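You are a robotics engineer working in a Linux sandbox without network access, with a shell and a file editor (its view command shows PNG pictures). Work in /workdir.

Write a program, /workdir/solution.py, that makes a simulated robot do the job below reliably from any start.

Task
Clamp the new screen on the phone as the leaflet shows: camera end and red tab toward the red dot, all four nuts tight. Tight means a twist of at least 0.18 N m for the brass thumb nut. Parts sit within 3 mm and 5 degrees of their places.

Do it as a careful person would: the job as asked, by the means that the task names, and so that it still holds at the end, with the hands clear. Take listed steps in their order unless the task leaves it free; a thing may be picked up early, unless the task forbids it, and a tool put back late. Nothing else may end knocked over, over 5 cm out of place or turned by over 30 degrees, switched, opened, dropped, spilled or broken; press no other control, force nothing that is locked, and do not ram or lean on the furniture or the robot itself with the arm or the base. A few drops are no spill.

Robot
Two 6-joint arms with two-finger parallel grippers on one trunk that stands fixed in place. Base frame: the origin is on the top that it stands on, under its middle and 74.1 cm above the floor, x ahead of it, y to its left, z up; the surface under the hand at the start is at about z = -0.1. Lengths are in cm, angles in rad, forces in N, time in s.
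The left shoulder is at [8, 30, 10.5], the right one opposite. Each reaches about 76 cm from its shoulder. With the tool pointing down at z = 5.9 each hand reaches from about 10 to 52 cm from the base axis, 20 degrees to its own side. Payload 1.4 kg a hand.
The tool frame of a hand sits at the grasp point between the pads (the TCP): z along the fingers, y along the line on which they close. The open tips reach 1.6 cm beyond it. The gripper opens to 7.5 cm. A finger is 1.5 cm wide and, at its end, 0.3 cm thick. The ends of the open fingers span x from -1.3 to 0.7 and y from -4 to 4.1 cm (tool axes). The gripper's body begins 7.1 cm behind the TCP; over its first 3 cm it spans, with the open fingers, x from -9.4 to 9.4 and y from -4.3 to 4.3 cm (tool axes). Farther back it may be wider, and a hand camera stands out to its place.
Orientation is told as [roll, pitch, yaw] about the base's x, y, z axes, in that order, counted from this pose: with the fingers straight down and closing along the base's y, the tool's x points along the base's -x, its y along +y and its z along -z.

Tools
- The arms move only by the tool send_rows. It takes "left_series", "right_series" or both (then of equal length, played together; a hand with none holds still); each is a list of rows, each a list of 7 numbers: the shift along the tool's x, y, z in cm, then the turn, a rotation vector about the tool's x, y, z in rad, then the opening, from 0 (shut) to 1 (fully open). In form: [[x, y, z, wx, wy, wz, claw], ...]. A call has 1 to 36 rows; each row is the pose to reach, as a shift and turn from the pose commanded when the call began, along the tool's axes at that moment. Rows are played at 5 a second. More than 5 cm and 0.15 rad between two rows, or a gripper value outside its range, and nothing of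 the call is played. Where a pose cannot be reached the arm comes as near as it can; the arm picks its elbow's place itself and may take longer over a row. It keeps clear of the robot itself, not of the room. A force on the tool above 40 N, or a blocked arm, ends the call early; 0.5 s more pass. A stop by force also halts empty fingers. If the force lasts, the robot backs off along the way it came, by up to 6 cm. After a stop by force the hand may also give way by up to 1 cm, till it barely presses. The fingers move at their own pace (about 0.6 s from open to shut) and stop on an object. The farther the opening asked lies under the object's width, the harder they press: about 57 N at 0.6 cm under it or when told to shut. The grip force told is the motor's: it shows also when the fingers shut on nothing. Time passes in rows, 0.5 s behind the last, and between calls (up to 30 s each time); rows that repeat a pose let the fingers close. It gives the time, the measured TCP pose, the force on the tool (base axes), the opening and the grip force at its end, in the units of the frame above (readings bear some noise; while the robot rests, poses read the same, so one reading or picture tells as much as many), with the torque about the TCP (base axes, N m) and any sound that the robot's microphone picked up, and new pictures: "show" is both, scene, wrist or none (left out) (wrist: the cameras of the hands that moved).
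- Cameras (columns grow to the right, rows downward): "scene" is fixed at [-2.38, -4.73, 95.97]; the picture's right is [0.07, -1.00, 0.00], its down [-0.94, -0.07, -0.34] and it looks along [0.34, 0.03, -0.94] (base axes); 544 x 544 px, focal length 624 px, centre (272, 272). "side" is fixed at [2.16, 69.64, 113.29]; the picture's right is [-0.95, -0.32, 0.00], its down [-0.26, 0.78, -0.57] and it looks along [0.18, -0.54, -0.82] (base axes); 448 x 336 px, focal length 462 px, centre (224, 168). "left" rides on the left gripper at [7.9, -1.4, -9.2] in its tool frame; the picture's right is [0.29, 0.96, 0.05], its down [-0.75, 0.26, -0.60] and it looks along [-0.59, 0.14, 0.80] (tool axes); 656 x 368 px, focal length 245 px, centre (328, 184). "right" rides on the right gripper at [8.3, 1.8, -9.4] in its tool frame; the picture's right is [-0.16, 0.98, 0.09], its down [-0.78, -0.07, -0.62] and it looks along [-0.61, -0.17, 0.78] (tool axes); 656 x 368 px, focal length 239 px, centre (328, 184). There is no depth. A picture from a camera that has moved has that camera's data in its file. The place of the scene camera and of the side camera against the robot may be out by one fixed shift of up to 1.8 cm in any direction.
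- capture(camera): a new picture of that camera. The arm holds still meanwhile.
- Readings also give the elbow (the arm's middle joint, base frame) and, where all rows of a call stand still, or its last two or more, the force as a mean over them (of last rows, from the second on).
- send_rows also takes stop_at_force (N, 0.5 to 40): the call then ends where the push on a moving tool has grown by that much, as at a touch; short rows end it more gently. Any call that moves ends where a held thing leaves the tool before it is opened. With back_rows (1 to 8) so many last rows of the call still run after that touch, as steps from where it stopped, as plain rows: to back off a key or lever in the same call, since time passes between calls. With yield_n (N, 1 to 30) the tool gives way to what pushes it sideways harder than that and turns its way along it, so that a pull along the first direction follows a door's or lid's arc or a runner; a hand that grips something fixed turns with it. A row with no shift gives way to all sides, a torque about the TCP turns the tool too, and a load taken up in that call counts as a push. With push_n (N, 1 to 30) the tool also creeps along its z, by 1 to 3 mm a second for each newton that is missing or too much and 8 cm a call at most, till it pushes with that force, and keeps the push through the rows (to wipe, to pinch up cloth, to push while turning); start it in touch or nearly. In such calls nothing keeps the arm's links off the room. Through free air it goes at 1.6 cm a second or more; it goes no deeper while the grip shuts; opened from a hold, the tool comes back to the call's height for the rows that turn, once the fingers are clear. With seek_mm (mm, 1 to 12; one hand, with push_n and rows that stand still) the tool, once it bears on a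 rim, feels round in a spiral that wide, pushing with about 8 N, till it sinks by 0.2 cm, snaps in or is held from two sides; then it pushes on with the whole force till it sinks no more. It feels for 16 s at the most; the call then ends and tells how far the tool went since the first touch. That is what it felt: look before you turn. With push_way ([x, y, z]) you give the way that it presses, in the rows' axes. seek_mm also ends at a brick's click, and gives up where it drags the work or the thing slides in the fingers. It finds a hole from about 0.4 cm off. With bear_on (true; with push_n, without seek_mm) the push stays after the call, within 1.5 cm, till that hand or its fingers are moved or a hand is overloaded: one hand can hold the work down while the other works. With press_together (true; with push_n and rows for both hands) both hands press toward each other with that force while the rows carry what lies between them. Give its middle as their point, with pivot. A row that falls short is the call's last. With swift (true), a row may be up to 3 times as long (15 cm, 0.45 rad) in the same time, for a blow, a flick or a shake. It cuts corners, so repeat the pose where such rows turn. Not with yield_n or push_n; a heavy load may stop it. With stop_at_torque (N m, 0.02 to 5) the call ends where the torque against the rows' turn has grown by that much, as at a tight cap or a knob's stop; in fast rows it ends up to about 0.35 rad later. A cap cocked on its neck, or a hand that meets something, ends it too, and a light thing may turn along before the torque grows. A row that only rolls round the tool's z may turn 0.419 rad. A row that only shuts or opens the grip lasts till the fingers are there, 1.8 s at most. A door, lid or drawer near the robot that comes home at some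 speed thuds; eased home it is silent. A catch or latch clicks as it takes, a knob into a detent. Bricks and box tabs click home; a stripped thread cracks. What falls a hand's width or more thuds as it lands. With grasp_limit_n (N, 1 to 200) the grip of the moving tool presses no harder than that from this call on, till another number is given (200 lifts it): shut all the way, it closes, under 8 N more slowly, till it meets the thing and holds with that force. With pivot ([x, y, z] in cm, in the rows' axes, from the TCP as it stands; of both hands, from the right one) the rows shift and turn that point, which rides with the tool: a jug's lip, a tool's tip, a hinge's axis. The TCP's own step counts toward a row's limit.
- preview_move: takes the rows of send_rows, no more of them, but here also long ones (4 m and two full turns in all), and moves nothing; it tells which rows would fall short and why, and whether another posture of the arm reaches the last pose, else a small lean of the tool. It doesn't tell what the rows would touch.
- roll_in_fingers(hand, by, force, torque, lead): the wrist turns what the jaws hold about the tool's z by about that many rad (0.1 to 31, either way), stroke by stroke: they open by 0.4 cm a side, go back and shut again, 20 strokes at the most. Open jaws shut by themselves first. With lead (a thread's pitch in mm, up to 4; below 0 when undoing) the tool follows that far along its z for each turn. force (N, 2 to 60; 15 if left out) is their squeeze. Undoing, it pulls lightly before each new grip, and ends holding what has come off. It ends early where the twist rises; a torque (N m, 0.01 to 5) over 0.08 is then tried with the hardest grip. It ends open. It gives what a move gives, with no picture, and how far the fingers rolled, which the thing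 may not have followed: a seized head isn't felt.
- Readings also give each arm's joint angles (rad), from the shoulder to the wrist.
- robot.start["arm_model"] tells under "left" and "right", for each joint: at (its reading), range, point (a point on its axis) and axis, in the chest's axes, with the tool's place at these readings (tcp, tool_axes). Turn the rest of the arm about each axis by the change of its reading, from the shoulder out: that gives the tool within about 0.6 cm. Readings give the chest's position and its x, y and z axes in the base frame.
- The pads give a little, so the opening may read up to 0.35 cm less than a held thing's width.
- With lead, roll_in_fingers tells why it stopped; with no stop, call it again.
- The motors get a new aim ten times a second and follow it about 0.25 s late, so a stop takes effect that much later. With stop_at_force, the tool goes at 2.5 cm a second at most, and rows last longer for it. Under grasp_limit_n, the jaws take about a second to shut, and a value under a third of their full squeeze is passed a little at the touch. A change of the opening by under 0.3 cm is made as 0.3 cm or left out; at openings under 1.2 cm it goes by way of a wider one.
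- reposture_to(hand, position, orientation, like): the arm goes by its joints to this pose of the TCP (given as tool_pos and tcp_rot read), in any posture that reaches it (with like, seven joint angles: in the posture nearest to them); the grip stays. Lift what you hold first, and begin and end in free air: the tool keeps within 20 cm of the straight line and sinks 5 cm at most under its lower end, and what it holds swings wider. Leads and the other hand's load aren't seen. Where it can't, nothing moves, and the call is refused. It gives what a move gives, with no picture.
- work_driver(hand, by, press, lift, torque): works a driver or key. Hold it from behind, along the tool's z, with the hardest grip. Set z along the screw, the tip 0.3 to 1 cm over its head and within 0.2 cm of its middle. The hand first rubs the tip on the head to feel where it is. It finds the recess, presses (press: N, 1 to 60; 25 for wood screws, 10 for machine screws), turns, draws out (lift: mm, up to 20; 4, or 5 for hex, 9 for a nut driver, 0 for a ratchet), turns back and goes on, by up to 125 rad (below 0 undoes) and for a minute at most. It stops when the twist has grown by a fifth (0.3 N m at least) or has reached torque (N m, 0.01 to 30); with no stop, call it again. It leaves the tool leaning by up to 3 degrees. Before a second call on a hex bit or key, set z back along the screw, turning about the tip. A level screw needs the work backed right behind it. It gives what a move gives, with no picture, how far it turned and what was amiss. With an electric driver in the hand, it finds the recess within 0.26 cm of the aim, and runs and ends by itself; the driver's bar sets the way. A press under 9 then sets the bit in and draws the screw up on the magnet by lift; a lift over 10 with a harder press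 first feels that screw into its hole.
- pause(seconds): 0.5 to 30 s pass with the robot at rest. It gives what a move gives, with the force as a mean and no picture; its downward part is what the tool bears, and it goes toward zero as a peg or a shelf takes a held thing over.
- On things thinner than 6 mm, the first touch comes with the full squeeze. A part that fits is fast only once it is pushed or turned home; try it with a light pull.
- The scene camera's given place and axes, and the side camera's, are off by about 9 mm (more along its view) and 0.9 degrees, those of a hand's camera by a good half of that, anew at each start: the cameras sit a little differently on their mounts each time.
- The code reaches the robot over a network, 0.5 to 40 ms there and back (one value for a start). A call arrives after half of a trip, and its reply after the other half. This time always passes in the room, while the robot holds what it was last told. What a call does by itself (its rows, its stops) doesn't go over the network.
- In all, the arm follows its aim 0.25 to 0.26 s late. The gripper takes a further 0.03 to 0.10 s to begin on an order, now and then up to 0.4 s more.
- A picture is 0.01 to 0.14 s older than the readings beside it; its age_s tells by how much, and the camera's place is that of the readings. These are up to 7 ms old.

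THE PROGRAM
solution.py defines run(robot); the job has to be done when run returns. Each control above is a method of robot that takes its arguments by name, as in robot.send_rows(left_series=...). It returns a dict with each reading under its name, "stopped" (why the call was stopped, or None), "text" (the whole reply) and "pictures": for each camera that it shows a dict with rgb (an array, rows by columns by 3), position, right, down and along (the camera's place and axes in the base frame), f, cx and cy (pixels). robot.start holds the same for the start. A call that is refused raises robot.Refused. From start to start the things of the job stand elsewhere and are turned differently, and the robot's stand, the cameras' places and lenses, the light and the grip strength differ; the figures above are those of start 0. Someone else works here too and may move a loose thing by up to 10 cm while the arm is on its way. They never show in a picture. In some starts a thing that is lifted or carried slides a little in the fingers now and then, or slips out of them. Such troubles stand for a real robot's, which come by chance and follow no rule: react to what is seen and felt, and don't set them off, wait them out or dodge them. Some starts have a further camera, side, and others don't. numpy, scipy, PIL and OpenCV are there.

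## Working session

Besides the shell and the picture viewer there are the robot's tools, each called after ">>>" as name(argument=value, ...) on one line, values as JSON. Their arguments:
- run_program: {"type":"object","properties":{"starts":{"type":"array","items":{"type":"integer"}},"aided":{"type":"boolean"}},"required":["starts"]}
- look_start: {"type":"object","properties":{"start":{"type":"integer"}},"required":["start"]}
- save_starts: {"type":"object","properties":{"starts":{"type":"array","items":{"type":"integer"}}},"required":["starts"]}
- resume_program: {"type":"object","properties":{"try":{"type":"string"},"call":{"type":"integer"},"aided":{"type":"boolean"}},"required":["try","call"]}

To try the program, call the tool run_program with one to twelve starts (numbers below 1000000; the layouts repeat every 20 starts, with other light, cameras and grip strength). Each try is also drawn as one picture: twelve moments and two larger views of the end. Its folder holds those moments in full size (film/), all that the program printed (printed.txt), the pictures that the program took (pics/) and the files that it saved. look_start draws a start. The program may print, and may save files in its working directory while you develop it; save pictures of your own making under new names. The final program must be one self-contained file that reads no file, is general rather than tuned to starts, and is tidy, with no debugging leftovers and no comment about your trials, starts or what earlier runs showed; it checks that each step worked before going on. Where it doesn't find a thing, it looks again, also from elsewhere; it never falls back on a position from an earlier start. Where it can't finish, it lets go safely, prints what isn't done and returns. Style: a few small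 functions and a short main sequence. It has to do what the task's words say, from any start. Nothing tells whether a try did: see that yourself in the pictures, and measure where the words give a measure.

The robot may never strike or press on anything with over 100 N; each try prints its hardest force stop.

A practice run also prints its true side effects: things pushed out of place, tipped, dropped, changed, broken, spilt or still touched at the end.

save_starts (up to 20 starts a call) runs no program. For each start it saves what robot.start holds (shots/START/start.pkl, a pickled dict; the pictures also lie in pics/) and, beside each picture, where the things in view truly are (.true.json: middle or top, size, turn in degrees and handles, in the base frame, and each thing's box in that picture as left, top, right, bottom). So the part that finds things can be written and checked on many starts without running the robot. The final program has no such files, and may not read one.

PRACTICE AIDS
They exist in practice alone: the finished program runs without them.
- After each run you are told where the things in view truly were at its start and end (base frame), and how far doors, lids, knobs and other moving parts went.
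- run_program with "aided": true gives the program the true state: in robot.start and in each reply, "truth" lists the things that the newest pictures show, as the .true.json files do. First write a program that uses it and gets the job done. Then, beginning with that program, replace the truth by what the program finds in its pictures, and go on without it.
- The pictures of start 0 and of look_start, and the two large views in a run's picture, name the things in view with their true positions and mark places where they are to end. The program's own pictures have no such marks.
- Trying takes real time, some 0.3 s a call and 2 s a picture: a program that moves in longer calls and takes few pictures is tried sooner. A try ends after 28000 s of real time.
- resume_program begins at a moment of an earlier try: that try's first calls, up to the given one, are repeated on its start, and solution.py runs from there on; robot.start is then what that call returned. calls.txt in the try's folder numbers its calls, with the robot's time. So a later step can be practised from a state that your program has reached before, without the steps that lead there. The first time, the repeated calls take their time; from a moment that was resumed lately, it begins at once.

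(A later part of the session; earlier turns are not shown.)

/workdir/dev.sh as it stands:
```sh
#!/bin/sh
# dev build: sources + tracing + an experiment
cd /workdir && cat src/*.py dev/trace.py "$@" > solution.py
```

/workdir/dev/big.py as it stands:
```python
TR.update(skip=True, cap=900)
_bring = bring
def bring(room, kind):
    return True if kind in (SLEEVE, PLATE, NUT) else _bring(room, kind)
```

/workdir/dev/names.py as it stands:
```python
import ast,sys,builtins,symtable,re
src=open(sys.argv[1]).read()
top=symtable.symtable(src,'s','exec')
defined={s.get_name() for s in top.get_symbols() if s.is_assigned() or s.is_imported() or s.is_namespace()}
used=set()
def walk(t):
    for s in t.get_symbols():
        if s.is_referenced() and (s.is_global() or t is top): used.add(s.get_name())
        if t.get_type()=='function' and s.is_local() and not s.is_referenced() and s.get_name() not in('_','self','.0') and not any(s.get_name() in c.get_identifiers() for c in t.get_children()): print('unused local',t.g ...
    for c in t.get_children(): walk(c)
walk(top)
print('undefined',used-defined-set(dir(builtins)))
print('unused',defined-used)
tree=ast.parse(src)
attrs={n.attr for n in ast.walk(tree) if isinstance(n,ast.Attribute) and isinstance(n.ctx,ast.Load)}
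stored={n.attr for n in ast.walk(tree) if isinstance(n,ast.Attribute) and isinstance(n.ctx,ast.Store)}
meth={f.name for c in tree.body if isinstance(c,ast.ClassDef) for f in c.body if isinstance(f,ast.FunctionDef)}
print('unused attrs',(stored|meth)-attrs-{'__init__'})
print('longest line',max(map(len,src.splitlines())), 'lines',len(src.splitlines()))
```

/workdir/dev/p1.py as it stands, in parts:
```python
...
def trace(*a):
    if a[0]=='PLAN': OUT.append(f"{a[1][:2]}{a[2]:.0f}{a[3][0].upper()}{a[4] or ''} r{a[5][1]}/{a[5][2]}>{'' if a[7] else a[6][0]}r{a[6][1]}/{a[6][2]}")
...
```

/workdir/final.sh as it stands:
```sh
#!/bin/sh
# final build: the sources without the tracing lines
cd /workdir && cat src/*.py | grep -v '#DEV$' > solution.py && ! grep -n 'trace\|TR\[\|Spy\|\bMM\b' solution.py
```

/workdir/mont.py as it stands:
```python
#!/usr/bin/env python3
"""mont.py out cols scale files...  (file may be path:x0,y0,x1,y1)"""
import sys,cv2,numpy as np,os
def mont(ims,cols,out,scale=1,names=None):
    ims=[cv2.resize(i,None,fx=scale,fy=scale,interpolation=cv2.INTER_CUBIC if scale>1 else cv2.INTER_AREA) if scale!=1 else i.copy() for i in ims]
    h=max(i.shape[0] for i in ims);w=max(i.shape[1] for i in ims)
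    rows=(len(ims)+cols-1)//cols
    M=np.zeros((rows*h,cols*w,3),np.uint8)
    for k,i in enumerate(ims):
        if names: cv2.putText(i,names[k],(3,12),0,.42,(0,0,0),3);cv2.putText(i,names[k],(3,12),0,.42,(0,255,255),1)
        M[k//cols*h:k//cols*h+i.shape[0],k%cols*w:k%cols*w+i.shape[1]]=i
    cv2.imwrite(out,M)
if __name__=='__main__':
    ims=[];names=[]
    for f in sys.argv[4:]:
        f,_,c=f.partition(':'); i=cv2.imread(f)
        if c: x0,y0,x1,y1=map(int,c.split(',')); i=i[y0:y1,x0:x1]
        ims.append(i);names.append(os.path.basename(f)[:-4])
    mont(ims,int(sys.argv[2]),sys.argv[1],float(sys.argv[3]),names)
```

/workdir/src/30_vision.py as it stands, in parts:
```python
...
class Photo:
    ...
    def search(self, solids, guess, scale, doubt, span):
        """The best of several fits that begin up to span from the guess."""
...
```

```bash
cd /workdir; ls runs/049_start138/pics | grep png | head -150 | tr '\n' ' '; grep -n -i "left the\|stop" runs/049_start138/calls.txt | head
```

```text
000_left.png 000_right.png 000_scene.png 000_side.png 004_scene.png 005_scene.png 006_scene.png 007_right.png 010_right.png 012_right.png 015_right.png 016_left.png 020_left.png 022_left.png 025_left.png 026_scene.png 029_scene.png 030_scene.png 033_left.png 035_left.png 050_scene.png 051_scene.png 054_left.png 056_left.png 063_left.png 074_scene.png 1001_left.png 1003_left.png 1007_left.png 1009_left.png 1011_left.png 1018_left.png 1020_left.png 1028_left.png 1030_left.png 1044_left.png 1046_left.png 1069_scene.png 1070_scene.png 1072_left.png 1074_left.png 1080_left.png 1088_scene.png 1146_left.png 1148_left.png 1152_left.png 1154_left.png 1156_left.png 1169_left.png 1171_left.png 1185_left.png 1187_left.png 1200_left.png 1202_left.png 1225_scene.png 1283_left.png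 1285_left.png 1289_left.png 1291_left.png 1293_left.png 1306_left.png 1308_left.png 1321_left.png 1324_left.png 1337_left.png 1339_left.png 1362_scene.png 1364_left.png 1366_left.png 1376_scene.png 1433_scene.png 1435_left.png 1437_left.png 174_right.png 177_right.png 181_right.png 184_right.png 187_right.png 204_right.png 206_right.png 209_right.png 220_right.png 224_right.png 225_scene.png 227_scene.png 229_left.png 231_left.png 236_left.png 247_scene.png 363_right.png 365_right.png 370_right.png 379_scene.png 381_left.png 383_left.png 394_scene.png 396_left.png 398_left.png 402_left.png 405_left.png 407_left.png 416_left.png 419_left.png 420_scene.png 422_left.png 424_left.png 428_left.png 431_left.png 433_left.png 438_left.png 440_scene.png 442_right.png 444_right.png 450_right.png 453_right.png 456_right.png 474_right.png 476_scene.png 478_left.png 480_left.png 484_left.png 486_left.png 488_left.png 504_left.png 506_scene.png 508_left.png 510_left.png 514_left.png 516_left.png 518_left.png 532_left.png 534_left.png 541_left.png 543_left.png 557_left.png 559_left.png 567_scene.png 578_scene.png 635_left.png 637_left.png 641_left.png 643_left.png 645_left.png 653_left.png 655_left.png 666_left.png 668_left.png 683_left.png 685_left.png 706_scene.png 
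```

View /workdir/runs/049_start138/film.png

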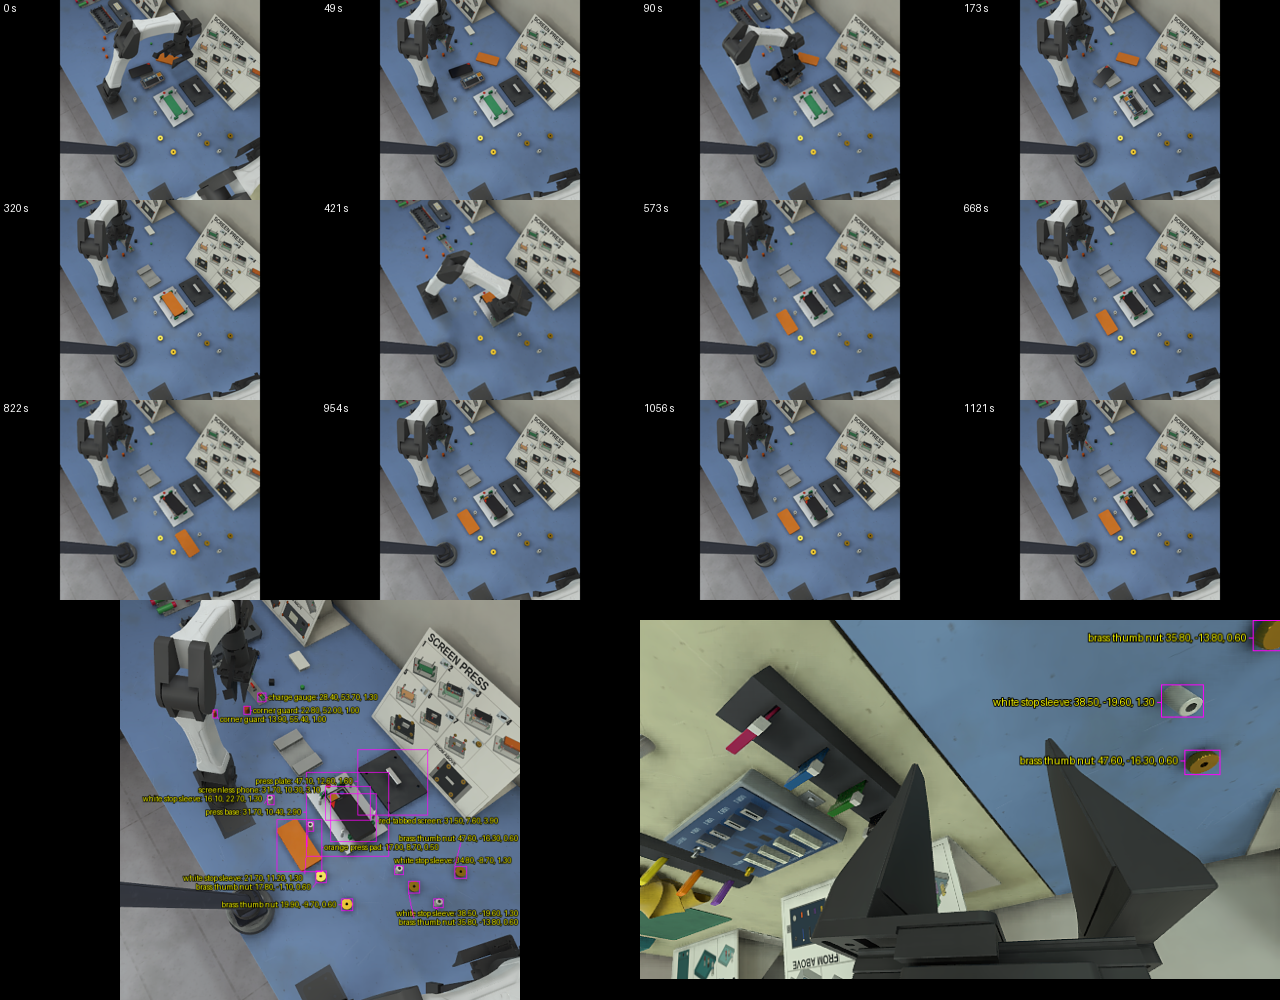

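```bash
cd /workdir && P=runs/049_start138/pics; ./mont.py v/m.png 4 0.6 $P/224_right.png $P/398_left.png $P/416_left.png $P/419_left.png $P/433_left.png $P/438_left.png $P/444_right.png $P/450_right.png $P/456_right.png $P/474_right.png $P/480_left.png $P/484_left.png $P/504_left.png $P/510_left.png $P/514_left.png $P/559_left.png
```

```text
(no output)
```

View /workdir/v/m.png

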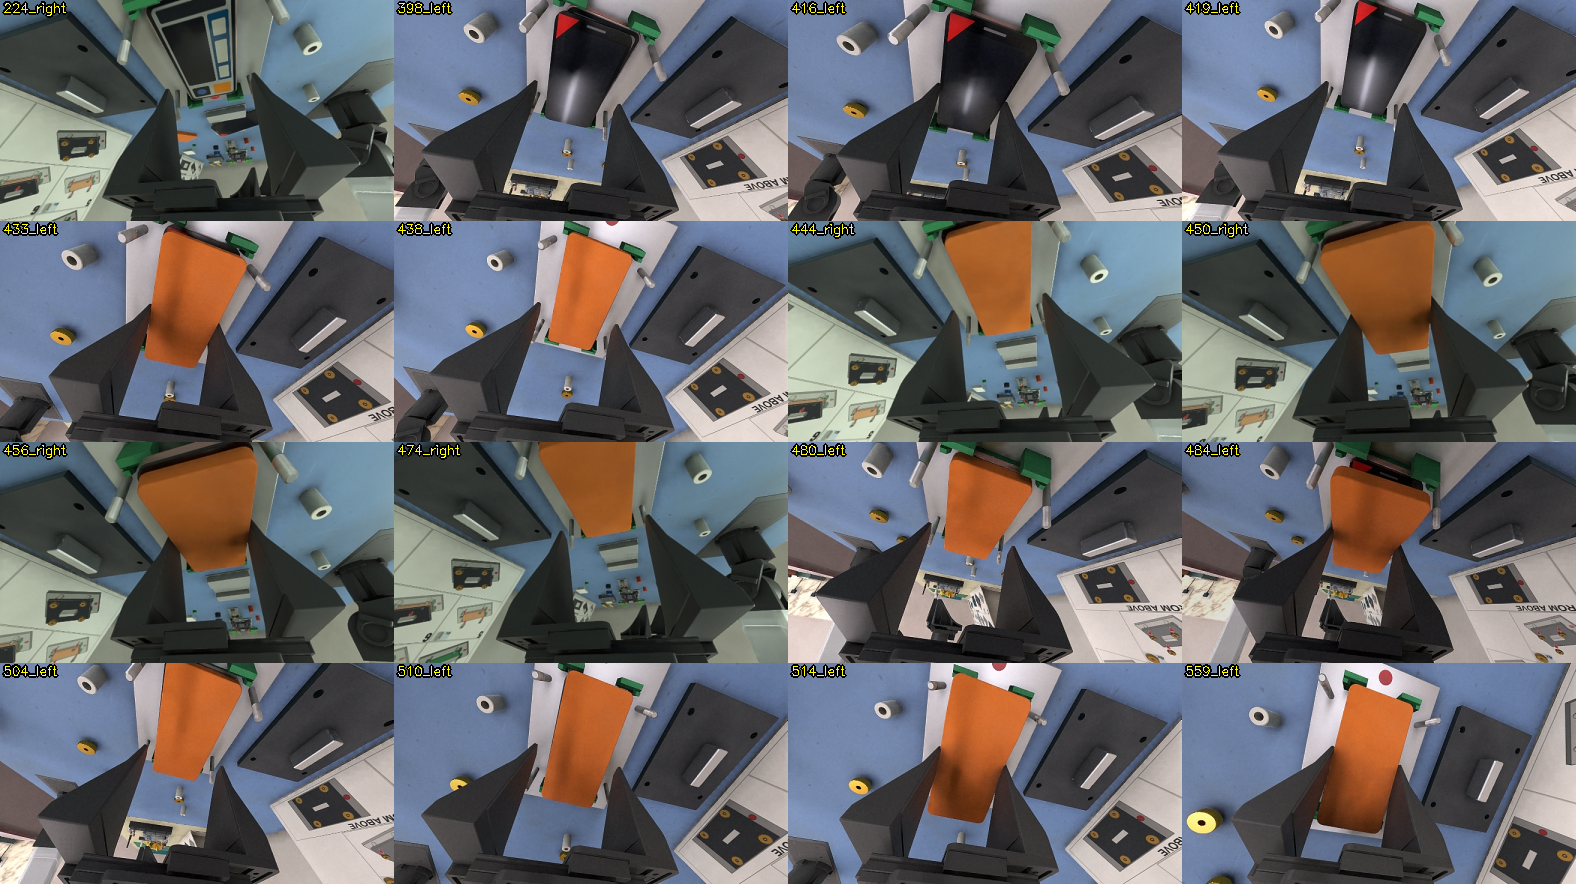

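```bash
cd /workdir && cat > dev/pads.py <<'E'
import glob,re,numpy as np,os,pickle
rows=[]
num=lambda s:[float(x) for x in re.findall(r'-?\d+\.?\d*',s)]
for f in sorted(glob.glob('/workdir/runs/0[34]*/trace.txt')):
    sc=None;cur=None;base=None
    for l in open(f):
        if l.split('] ')[1].startswith('survey [') and '[([' in l: base=num(l.split('[([')[1])[:4]
        if 'PLAN pad' in l: cur=dict(run=f[14:-10],plan=l.split()[5:7],held=[])
        if cur is None: continue
        if ' held ' in l and ' mv ' not in l and 'TROUBLE' not in l:
            m=re.search(r'held (\S+) \d+ \[(.*?)\] (\S+)',l);cur['held'].append((float(m[1]),num(m[2]),float(m[3])))
        if ' down ' in l: cur['down']=num(l.split('down')[1])[1:4]
        if ' DIP ' in l: cur['dip']=num(l.split('DIP')[1])[:3]
        if ' sink ' in l: cur['gap']=num(l.split('sink')[1])[0]
        if 'SEATED pad' in l and cur['held'] and 'dip' in cur:
            v=num(l.split('SEATED pad')[1]);cur['off']=v[2:5];cur['true']=np.hypot(v[6]-base[0],v[7]-base[1])*10 if len(v)>7 and base else np.nan;rows.append(cur);cur=None
        elif 'SEATED' in l or 'PLAN' in l and 'PLAN pad' not in l: cur=None
for r in sorted(rows,key=lambda r:r['held'][0][2]):
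    print(r['run'][:14].ljust(14),*r['plan'],'w',r['held'][0][2],'sh',r['held'][0][0],'dz',r['held'][0][1][2],'down',r.get('down',[0,0,0])[2],'dip',r['dip'],'gap',r['gap'],'off',r['off'],'true %.1f'%r['true'])
E
python3 dev/pads.py > v/pads.txt; wc -l v/pads.txt; awk 'NR%3==1' v/pads.txt; sed -n '/def grip/,/^$/p;/def settle/,/^$/p;/def poise/,/^$/p;/def trim/,/^$/p;/def dip/,/^$/p;/def lower/,/^$/p;/def creep/,/^$/p' src/40_arm.py
```

```text
63 v/pads.txt
039_start87    left 0.2 w 5.351 sh 0.791 dz 8.28 down 2.52 dip [0.46, -1.6, 1.5] gap 0.416 off [-1.24, 1.96, 0.78] true 2.2
031_start77    left 0 w 5.513 sh 0.833 dz 6.15 down 0.31 dip [-1.52, 0.7, 0.57] gap 0.393 off [-1.42, 0.37, 0.65] true 1.4
048_start124   left 0 w 5.588 sh 0.877 dz 5.74 down -0.67 dip [-0.96, 0.15, -0.84] gap 0.195 off [1.17, 0.44, 0.96] true 1.0
031_start76    left 0 w 5.599 sh 0.82 dz 5.2 down 10.15 dip [-1.66, -2.18, -0.88] gap 0.225 off [-1.99, -0.14, 1.08] true 2.2
041_start105   left 0 w 5.616 sh 0.88 dz 3.54 down -8.72 dip [-0.23, 1.21, -0.32] gap 0.243 off [-2.12, 1.77, 2.82] true 1.4
047_start125   left 0 w 5.629 sh 0.854 dz 4.37 down -0.22 dip [-1.08, 0.71, -0.2] gap 0.279 off [-1.48, 1.02, 2.5] true 1.4
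035_start88    left 0 w 5.638 sh 0.827 dz 4.87 down 2.93 dip [-2.45, -1.89, -0.03] gap 0.227 off [1.87, 1.4, 0.39] true 1.4
039_start85    left 0 w 5.642 sh 0.88 dz 4.8 down -0.48 dip [-0.83, 0.89, -0.37] gap 0.19 off [-0.97, 0.24, 0.86] true 1.0
047_start67    left 0.2 w 5.653 sh 0.876 dz 4.54 down -0.64 dip [2.04, -2.58, -0.4] gap 0.171 off [-2.2, 2.33, 0.94] true 2.2
039_start97    left 0 w 5.682 sh 0.886 dz 3.74 down -1.56 dip [-0.84, 0.32, -0.98] gap 0.252 off [-0.82, -0.01, 0.73] true 0.0
041_start111   left 0 w 5.693 sh 0.928 dz -0.91 down 0.31 dip [-0.05, 0.52, -1.42] gap -0.054 off [-0.75, 0.2, 0.92] true 0.0
035_start70    left 0 w 5.715 sh 0.73 dz -0.96 down -7.13 dip [-1.45, -0.35, -2.07] gap -0.012 off [-0.86, 0.2, 0.82] true 1.4
048_start123   left 0 w 5.718 sh 0.946 dz -1.1 down -0.22 dip [-1.01, 0.22, -2.16] gap -0.099 off [-0.87, -0.81, 1.17] true 1.4
039_start91    left 0 w 5.727 sh 0.975 dz -0.96 down 6.42 dip [-1.43, 0.67, -1.97] gap -0.119 off [-1.19, 1.06, 0.86] true 1.0
048_start122   left 0 w 5.739 sh 0.967 dz -1.59 down -0.6 dip [-0.83, 0.8, -2.75] gap 0.087 off [-1.18, 0.47, 1.26] true 1.4
042_start86    left 0 w 5.741 sh 0.983 dz -1.1 down -1.47 dip [-1.76, -2.21, -2.61] gap 0.094 off [-0.95, -0.58, 0.51] true 1.0
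039_start83    left 0 w 5.746 sh 0.601 dz -1.71 down 8.25 dip [-0.9, 0.49, -3.75] gap -0.016 off [-1.53, 0.42, 0.82] true 1.0
035_start66    left 0 w 5.753 sh 0.806 dz -0.92 down 0.45 dip [-0.06, 0.54, -3.18] gap 0.037 off [-0.71, 0.81, 1.07] true 1.0
039_start70    left 0 w 5.78 sh 0.888 dz -1.12 down -1.35 dip [-1.47, -1.09, -6.03] gap -0.254 off [-1.42, -0.61, 0.85] true 1.0
048_start121   left 0 w 5.829 sh 0.973 dz -0.66 down 0.2 dip [-0.82, 0.73, -1.36] gap -0.128 off [-0.37, -0.72, 0.76] true 1.0
044_start93    left 0.2 w 5.844 sh 0.983 dz -0.48 down -0.11 dip [0.85, -0.95, -0.36] gap -0.135 off [1.01, -1.69, 0.41] true 2.2
    def creep(self, target):
        miss = difference(self.pose(), target)
        step = self.solve(target, joints=self.joints)[0] - self.joints
        self.nudge(step, 1 + int(norm(miss[:3]) / 0.5 + norm(miss[3:]) / 0.08))

    def settle(self, target):
        for _ in range(3):
            self.creep(target)
            if norm((self.pose() - target)[:3, 3]) < 0.18:
                break

    def poise(self, target, height):
        """Hover so that the shoulder alone, which swings true whatever its friction, can lower the tool to the target."""
        goal = self.solve(target, joints=self.joints)[0]
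        goal[1] -= height / self.chain(goal)[1][2, 1]
        self.creep(self.pose(goal))
        sag = height - (self.pose() - target)[2, 3]
        if sag > 0.25:
            self.dip(-sag)

    def trim(self, target, point, round_part):
        """While hovering, correct with the wrist until the point would come down on its place."""
        for _ in range(8):
            step = self.correction(target, point, round_part)
            trace("    trim", step * 1e3)  #DEV
            step *= abs(step) > [1, 1, 1, 0.003, 0.0025, 0.005]
            if not step.any():
                break
            self.nudge(0.85 * step)

    def dip(self, depth):
        step = depth / -(self.pose()[2, :3] @ self.chain(self.joints + self.offset)[1][:3, 1])
        self.nudge(np.array([0, step, 0, 0, 0, 0]), 1 + int(abs(depth) / 0.25))

    def lower(self, target):
        """Go down to the target in short steps, and tell how far above it the tool was held up."""
        gaps, bears = [np.inf] * 4 + [(self.pose() - target)[2, 3]], False
        while gaps[-1] > 0.1 and gaps[-3 if bears else -5] - gaps[-1] > 0.12:
            self.creep(raised(target, max(gaps[-1] - 0.4, -0.1)))
            gaps.append((self.pose() - target)[2, 3])
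            bears = self.reply[self.side + "_ft_force"][2] > 4
        return gaps[-1]

    def grip(self, width, force=None, rows=2):
        self.claw = min(1.0, width / 7.5)
        rest = self.joints + np.clip(self.aim - self.joints, -0.7 * self.SLACK, 0.7 * self.SLACK)
        self.send([rest] * rows, **({"grasp_limit_n": force} if force else {}))
```

```bash
cd /workdir && python3 - <<'E'
import re
L=[l for l in open('/workdir/v/pads.txt')]
for l in sorted(L,key=lambda l:-float(l.split()[-1]))[:10]: print(l,end='')
E
grep -n "held" runs/047_start67/trace.txt | grep -v " mv " | sed -n 1,200p | awk -F'[][]' '{print $2}' | tr '\n' ' '; D=runs/047_start67/dbg; ./mont.py v/m.png 2 0.6 $D/0336_r.jpg $D/0340_r.jpg $D/0357_r.jpg $D/0347_r.jpg
```

```text
047_start67    right 0 w 5.399 sh 0.779 dz 7.97 down -0.81 dip [1.34, 1.66, 1.44] gap 0.462 off [1.35, 2.9, 2.71] true 3.6
042_start110   left 0 w 5.718 sh 0.983 dz -1.41 down -0.63 dip [-2.62, -1.75, -4.03] gap -0.052 off [-2.65, -1.58, 2.93] true 3.2
039_start87    left 0.2 w 5.351 sh 0.791 dz 8.28 down 2.52 dip [0.46, -1.6, 1.5] gap 0.416 off [-1.24, 1.96, 0.78] true 2.2
031_start76    left 0 w 5.599 sh 0.82 dz 5.2 down 10.15 dip [-1.66, -2.18, -0.88] gap 0.225 off [-1.99, -0.14, 1.08] true 2.2
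035_start79    left 0 w 5.615 sh 0.624 dz 1.51 down 3.51 dip [-0.52, -1.32, -2.23] gap 0.095 off [-1.81, -1.04, 0.26] true 2.2
047_start67    left 0.2 w 5.653 sh 0.876 dz 4.54 down -0.64 dip [2.04, -2.58, -0.4] gap 0.171 off [-2.2, 2.33, 0.94] true 2.2
044_start93    left 0.2 w 5.844 sh 0.983 dz -0.48 down -0.11 dip [0.85, -0.95, -0.36] gap -0.135 off [1.01, -1.69, 0.41] true 2.2
039_start92    left 0 w 5.497 sh 0.817 dz 5.97 down 10.71 dip [2.35, -0.53, 3.69] gap 0.434 off [1.2, -0.62, 0.47] true 2.0
039_start84    left 0.2 w 5.596 sh 0.862 dz 5.16 down -6.17 dip [-1.09, 0.12, -0.22] gap 0.231 off [1.35, -1.14, 0.22] true 2.0
039_start96    left 0 w 5.638 sh 0.891 dz 4.95 down 5.18 dip [0.19, 0.68, -1.57] gap 0.145 off [-0.96, -0.08, 2.21] true 2.0
29 51s 30 54s 46 80s 122 105s 124 108s 127 111s 141 124s 143 126s 146 129s 161 143s 163 144s 166 148s 180 160s 182 162s 185 166s 200 179s 214 196s 216 201s 219 204s 227 211s 239 226s 241 231s 244 234s 268 268s 270 270s 272 271s 285 283s 287 284s 295 292s 297 293s 310 306s 312 307s 336 355s 338 359s 340 360s 357 385s 359 387s 362 390s 
```

View /workdir/v/m.png

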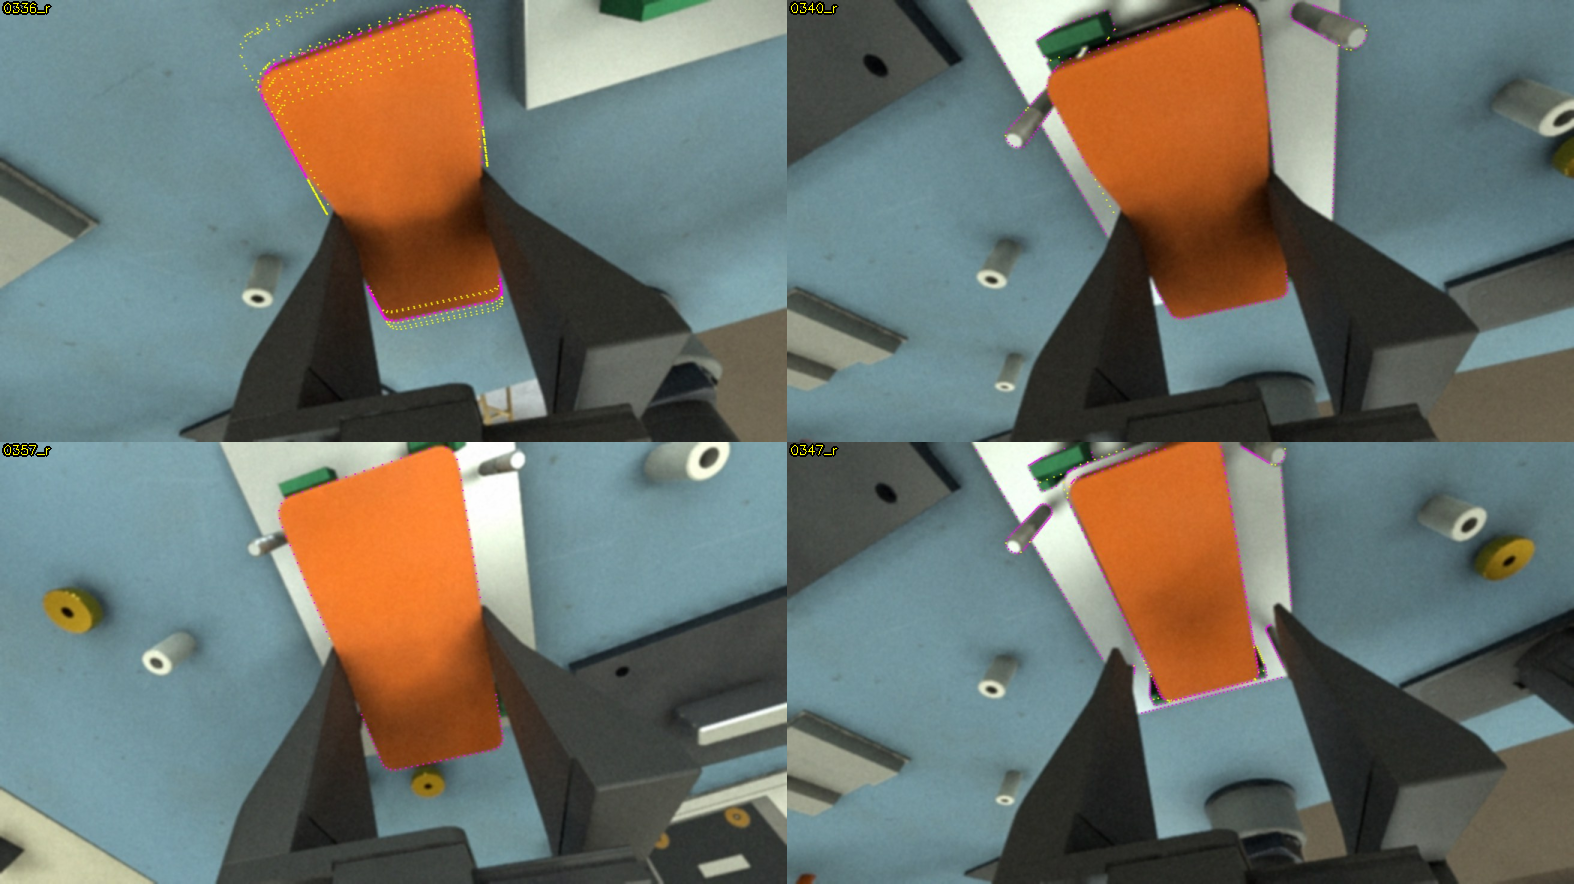

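```bash
cd /workdir && ./dev.sh dev/big.py && sed -i 's/cap=900/cap=480/' solution.py && sed -n 1,150p src/40_arm.py; ls runs/049_start137/pics | grep png | sort -n | tail -42 | tr '\n' ' '
```

```text
# ---------------------------------------------------------------- one arm

class Arm:
    """An arm that is steered by its joints, so that their friction, play and zero errors can be made up for."""
    JOINTS = [0, 1, 3, 4, 5, 6]
    SLACK = np.array([0.009, 0.021, 0.013, 0.014, 0.014, 0.012])    # how far friction keeps a joint from its aim
    FLEX = np.array([0, 0.075, 0.05, 0.17, 0.15, 0.12])             # share of that gap by which the reading runs ahead
    PLAY = np.array([0.0023, 0, 0, 0, 0, 0])                        # gear play that gravity does not take up

    def __init__(self, robot, side):
        self.robot, self.side = robot, side
        model, chest = robot.start["arm_model"][side], np.round(robot.start["chest position"], 1)
        self.zero, self.points, self.axes, limits = (np.array(model[key])[self.JOINTS]
                                                     for key in ("at", "point", "axis", "range"))
        self.points += chest
        self.lowest, self.highest = limits[:, 0] + 0.025, limits[:, 1] - 0.025
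        self.tool = frame(model["tcp"] + chest, Rotation.from_matrix(np.transpose(model["tool_axes"])).as_rotvec())
        self.offset = np.zeros(6)                       # true minus read joint angles
        self.claw, self.load, self.parked, self.adrift = 1.0, None, False, False
        self.note(robot.start, self.zero)
        self.mount = inv(self.pose()) @ Photo(robot.start["pictures"][side]).pose

    def note(self, reply, aim):
        """Take in the readings; without an aim, the arm is holding still where it was stopped."""
        self.reply, self.width = reply, reply[self.side + "_gripper_width"]
        turn = Rotation.from_euler("xyz", reply[self.side + "_tcp_rot"]).as_rotvec()
        joints = np.array(reply[self.side + "_joint angles"])[self.JOINTS]
        pose, rates = self.chain(joints)
        miss = difference(pose, frame(reply[self.side + "_tool_pos"], turn) @ FINGERS_DOWN)
        weighted = rates.T * np.square([0.055] * 3 + [1] * 3)       # blend the two noisy readings
        joints += np.linalg.solve(weighted @ rates + np.eye(6), weighted @ miss)
        self.aim = joints if aim is None else aim
        self.joints = joints - self.FLEX * (self.aim - joints) - self.PLAY * np.tanh((self.aim - joints) / 0.002)

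    def links(self, joints):
        """The tool's pose, and an axis and a point for each joint."""
        pose, lines = np.eye(4), []
        for axis, point, angle in zip(self.axes, self.points, joints - self.zero):
            lines.append((pose[:3, :3] @ axis, apply(pose, point)))
            step = frame(turn=axis * angle)
            step[:3, 3] = point - step[:3, :3] @ point
            pose = pose @ step
        return pose @ self.tool, *np.swapaxes(lines, 0, 1)

    def chain(self, joints):
        """The tool's pose and its Jacobian, in the tool's axes."""
        pose, axes, points = self.links(joints)
        return pose, np.hstack([np.cross(axes, pose[:3, 3] - points) @ pose[:3, :3], axes @ pose[:3, :3]]).T

    def pose(self, joints=None):
        """Where the tool truly is at these readings, by default the latest."""
        return self.links((self.joints if joints is None else joints) + self.offset)[0]

    def tip_height(self):
        return apply(self.pose(), Fingers.LINE)[:, 2].min()

    def balls(self, joints, width):
        """Rows of centre and radius for balls that fill the arm; the first five are its upper arm."""
        pose, _, points = self.links(joints + self.offset)
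        knots = np.c_[points[1:], [4.5, 4, 4, 5, 3.5]]
        hand = np.vstack([Fingers(width).balls(), np.linspace([-1, 0, -13, 1], [*self.mount[:3, 3], 1.6], 5)])
        return np.vstack([*np.linspace(knots[:-1], knots[1:], 6, axis=1), np.c_[apply(pose, hand[:, :3]), hand[:, 3]]])

    def bearing(self, pose):
        return np.arctan2(*(pose[:2, 3] - self.points[0, :2])[::-1])

    def reach(self, pose):
        return norm(pose[:2, 3] - self.points[0, :2])

    def twist(self, tool):
        return wrapped(heading(tool @ FINGERS_DOWN) - self.bearing(tool))

    def swung(self, bearing, reach, height, twist=0.0):
        """A pose with the fingers down, told from the arm's own axis."""
        x, y, _ = self.points[0]
        return tool_at([x + reach * np.cos(bearing), y + reach * np.sin(bearing), height], bearing + twist)

    def solve(self, target, margin=0.015, joints=None):
        """Readings that bring the tool to the target, and by how much its joints' ends make it miss."""
        if joints is None:
            joints = np.r_[self.bearing(target) * self.axes[0, 2], self.zero[1:5], self.twist(target) * self.axes[5, 2]]
        low = self.lowest + margin - np.minimum(self.offset, 0)
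        high = self.highest - margin - np.maximum(self.offset, 0)
        weight = np.array([1, 1, 1, 5, 5, 5])
        for _ in range(25):
            joints = np.clip(joints, low, high)
            pose, rates = self.chain(joints + self.offset)
            miss, rates = difference(pose, target) * weight, rates * weight[:, None]
            step = np.linalg.lstsq(rates, miss, rcond=None)[0]
            free = ~((joints <= low) & (step < 0) | (joints >= high) & (step > 0))
            step = np.linalg.lstsq(rates * free, miss, rcond=None)[0]
            if abs(step).max() < 1e-4:
                break
            joints = joints + step * min(1, 0.5 / abs(step).max())
        return np.clip(joints, low, high), norm(miss)

    def spaced(self, aims):
        """The aims, with more put in where they lie further apart than a row may go."""
        rows = [self.aim]
        for aim in np.clip(aims, self.lowest, self.highest):
            step = difference(self.links(rows[-1])[0], self.links(aim)[0])
            rows += list(np.linspace(rows[-1], aim, int(max(norm(step[:3]) / 4.5, norm(step[3:]) / 0.14)) + 2)[1:])
        return rows[1:]

    def rows(self, aims, claw):
        origin = self.links(self.aim)[0]
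        return {self.side + "_series": [[*difference(origin, self.links(aim)[0]).tolist(), float(claw)] for aim in aims]}

    def shortfall(self, tool, width):
        """By how much the robot would hold the arm off a pose to keep it clear of its own body."""
        reply = self.robot.preview_move(**self.rows(np.linspace(self.aim, self.solve(tool)[0], 4)[1:], width / 7.5))
        return sum(map(float, re.findall(r"3 \(.*body; short by ([\d.]+)", reply["text"])))

    def send(self, aims, **options):
        """Play a list of joint aims."""
        aims = self.spaced(aims)
        for first in range(0, len(aims), 36):
            batch = aims[first:first + 36]
            reply = self.robot.send_rows(**self.rows(batch, self.claw), **options)
            stopped = reply["stopped"] or "out of reach" in reply["text"] and "out of reach"
            self.note(reply, None if stopped else batch[-1])
            trace_move(self)  #DEV
            if stopped:
                self.load = None if "left the tool" in stopped else self.load
                self.adrift = True
                raise Trouble(f"the {self.side} arm was stopped ({stopped})")

    def rest(self):
        """Command the pose that the arm stands in: after any stop, rows count from a known pose only then."""
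        self.note(self.robot.pause(seconds=1), None)
        position, orientation, like = (self.reply[self.side + key] for key in ("_tool_pos", "_tcp_rot", "_joint angles"))
        with suppress(self.robot.Refused):
            self.note(self.robot.reposture_to(hand=self.side, position=position, orientation=orientation, like=like), self.aim)
        self.adrift = False

    def line(self, start, target, pace):
        """Joint angles along a straight line from the joints `start` to a pose, `pace` cm to a row."""
        goal = self.solve(target)[0]
        a, b = self.pose(start), self.pose(goal)
        count = int(max(norm((b - a)[:3, 3]) / pace, norm(difference(a, b)[3:]) / 0.135, abs(goal - start).max() / 0.18)) + 1
        path = []
        for share in np.arange(1, count) / count:
            between = start + share * (goal - start)
            pose = self.pose(between)
            pose[:3, 3] = a[:3, 3] + share * (b - a)[:3, 3]
            path.append(self.solve(pose, joints=between)[0])
        return path + [goal]

    def path(self, targets, pace, start):
        path = [start]
212_right.png 221_right.png 226_right.png 229_right.png 231_right.png 259_right.png 260_scene.png 280_right.png 282_scene.png 284_right.png 286_right.png 293_right.png 299_right.png 301_right.png 303_right.png 321_right.png 322_scene.png 325_left.png 327_scene.png 328_scene.png 329_scene.png 331_right.png 333_scene.png 334_scene.png 336_right.png 337_scene.png 361_scene.png 363_right.png 366_scene.png 367_scene.png 368_scene.png 369_scene.png 371_right.png 372_scene.png 374_scene.png 375_scene.png 376_scene.png 377_scene.png 378_scene.png 379_scene.png 380_scene.png 381_scene.png 
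```

>>> run_program(starts=[138], aided=true)

```text
start 138: the program crashed; ended at 485 s after 254 calls; force stops 0; side effects: none; picture: runs/050_start138/film.png
truly, at the start (base frame, cm): press base middle [31.7, 10.4, 2.9], turned -87.0 degrees; screenless phone middle [29.5, 28.5, 1.8], turned 180.0 degrees; red-tabbed screen middle [26.7, 37.2, 1.6], turned 174.0 degrees; orange press pad middle [43.9, 37.4, 0.5], turned -47.0 degrees; press plate middle [47.1, 12.6, 1.6], turned 92.0 degrees; white stop sleeve middle [21.7, 11.2, 1.3], turned 65.0 degrees; white stop sleeve middle [16.1, 22.7, 1.3], turned -25.0 degrees; white stop sleeve middle [34.8, -8.7, 1.3], turned 52.0 degrees; white stop sleeve middle [38.5, -19.6, 1.3], turned -98.0 degrees; brass thumb nut middle [17.8, -1.1, 0.6], turned 98.0 degrees; brass thumb nut middle [47.6, -16.3, 0.6], turned 176.0 degrees; brass thumb nut middle [19.9, -9.7, 0.6], turned -83.0 degrees; brass thumb nut middle [35.8, -13.8, 0.6], turned -7.0 degrees; green button middle [41.0, 52.0, 0.4], turned -51.0 degrees; screen press leaflet middle [64.5, 14.2, 12.5], turned -84.0 degrees; torch block middle [33.7, 57.8, 0.8], turned 149.0 degrees
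truly, at the end (base frame, cm): press base middle [31.7, 10.4, 2.9], turned -87.0 degrees; screenless phone middle [31.6, 10.5, 2.4], turned -87.0 degrees; red-tabbed screen middle [31.1, 21.7, 1.0], turned -177.0 degrees; orange press pad middle [43.9, 37.4, 0.5], turned -47.0 degrees; press plate middle [47.1, 12.6, 1.6], turned 92.0 degrees; white stop sleeve middle [21.7, 11.2, 1.3], turned 65.0 degrees; white stop sleeve middle [16.1, 22.7, 1.3], turned -25.0 degrees; white stop sleeve middle [34.8, -8.7, 1.3], turned 52.0 degrees; white stop sleeve middle [38.5, -19.6, 1.3], turned -98.0 degrees; brass thumb nut middle [17.8, -1.1, 0.6], turned 98.0 degrees; brass thumb nut middle [47.6, -16.3, 0.6], turned 176.0 degrees; brass thumb nut middle [19.9, -9.7, 0.6], turned -83.0 degrees; brass thumb nut middle [35.8, -13.8, 0.6], turned -7.0 degrees; corner guard middle [22.8, 52.0, 1.0], turned -109.0 degrees; charge gauge middle [28.4, 53.7, 1.3], turned -84.0 degrees; screen press leaflet middle [64.5, 14.2, 12.5], turned -84.0 degrees
Trying again, as the left arm was stopped (stopped in row 9 (left hand): the held thing left the tool; the commanded pose is now the measured one).
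Trying again, as the fingers get no hold of the phone.
Trying again, as the fingers get no hold of the phone.
Trying again, as no phone is to be seen.
Trying again, as the fingers get no hold of the phone.
Trying again, as the left arm was stopped (stopped in row 13 (left hand): the held thing left the tool; the commanded pose is now the measured one).
Trying again, as the left arm was stopped (stopped in row 4 (left hand): the held thing left the tool; the commanded pose is now the measured one).
Traceback (most recent call last):
  File "solution.py", line 1581, in run
    persist(room, *steps[0][1:])
    ~~~~~~~^^^^^^^^^^^^^^^^^^^^^
  File "solution.py", line 1561, in persist
    clear_hands(room)
    ~~~~~~~~~~~^^^^^^
  File "solution.py", line 1549, in clear_hands
    arm.grip(arm.width + 1.6, rows=3)
    ~~~~~~~~^^^^^^^^^^^^^^^^^^^^^^^^^
  File "solution.py", line 701, in grip
    self.send([rest] * rows, **({"grasp_limit_n": force} if force else {}))
    ~~~~~~~~~^^^^^^^^^^^^^^^^^^^^^^^^^^^^^^^^^^^^^^^^^^^^^^^^^^^^^^^^^^^^^^
  File "solution.py", line 596, in send
    trace_move(self)  #DEV
    ~~~~~~~~~~^^^^^^
  File "solution.py", line 1598, in trace_move
    if TR['t'] > TR.get('cap', 2600): raise SystemError('dev time cap')
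                                      ^^^^^^^^^^^^^^^^^^^^^^^^^^^^^^^^^
SystemError: dev time cap
```

```bash
cd /workdir && ./final.sh; python3 dev/names.py solution.py | tail -4; cmp solution.py old/solution_049.py; wc -l src/*
```

```text
undefined set()
unused {'run'}
unused attrs set()
longest line 138 lines 1549
   96 src/10_geometry.py
  137 src/20_shapes.py
   86 src/25_parts.py
  123 src/30_vision.py
   32 src/35_finder.py
  249 src/40_arm.py
   43 src/45_survey.py
  125 src/50_room.py
  110 src/55_travel.py
  139 src/60_plan.py
  326 src/70_handling.py
   70 src/80_nuts.py
   53 src/90_run.py
 1589 total
```

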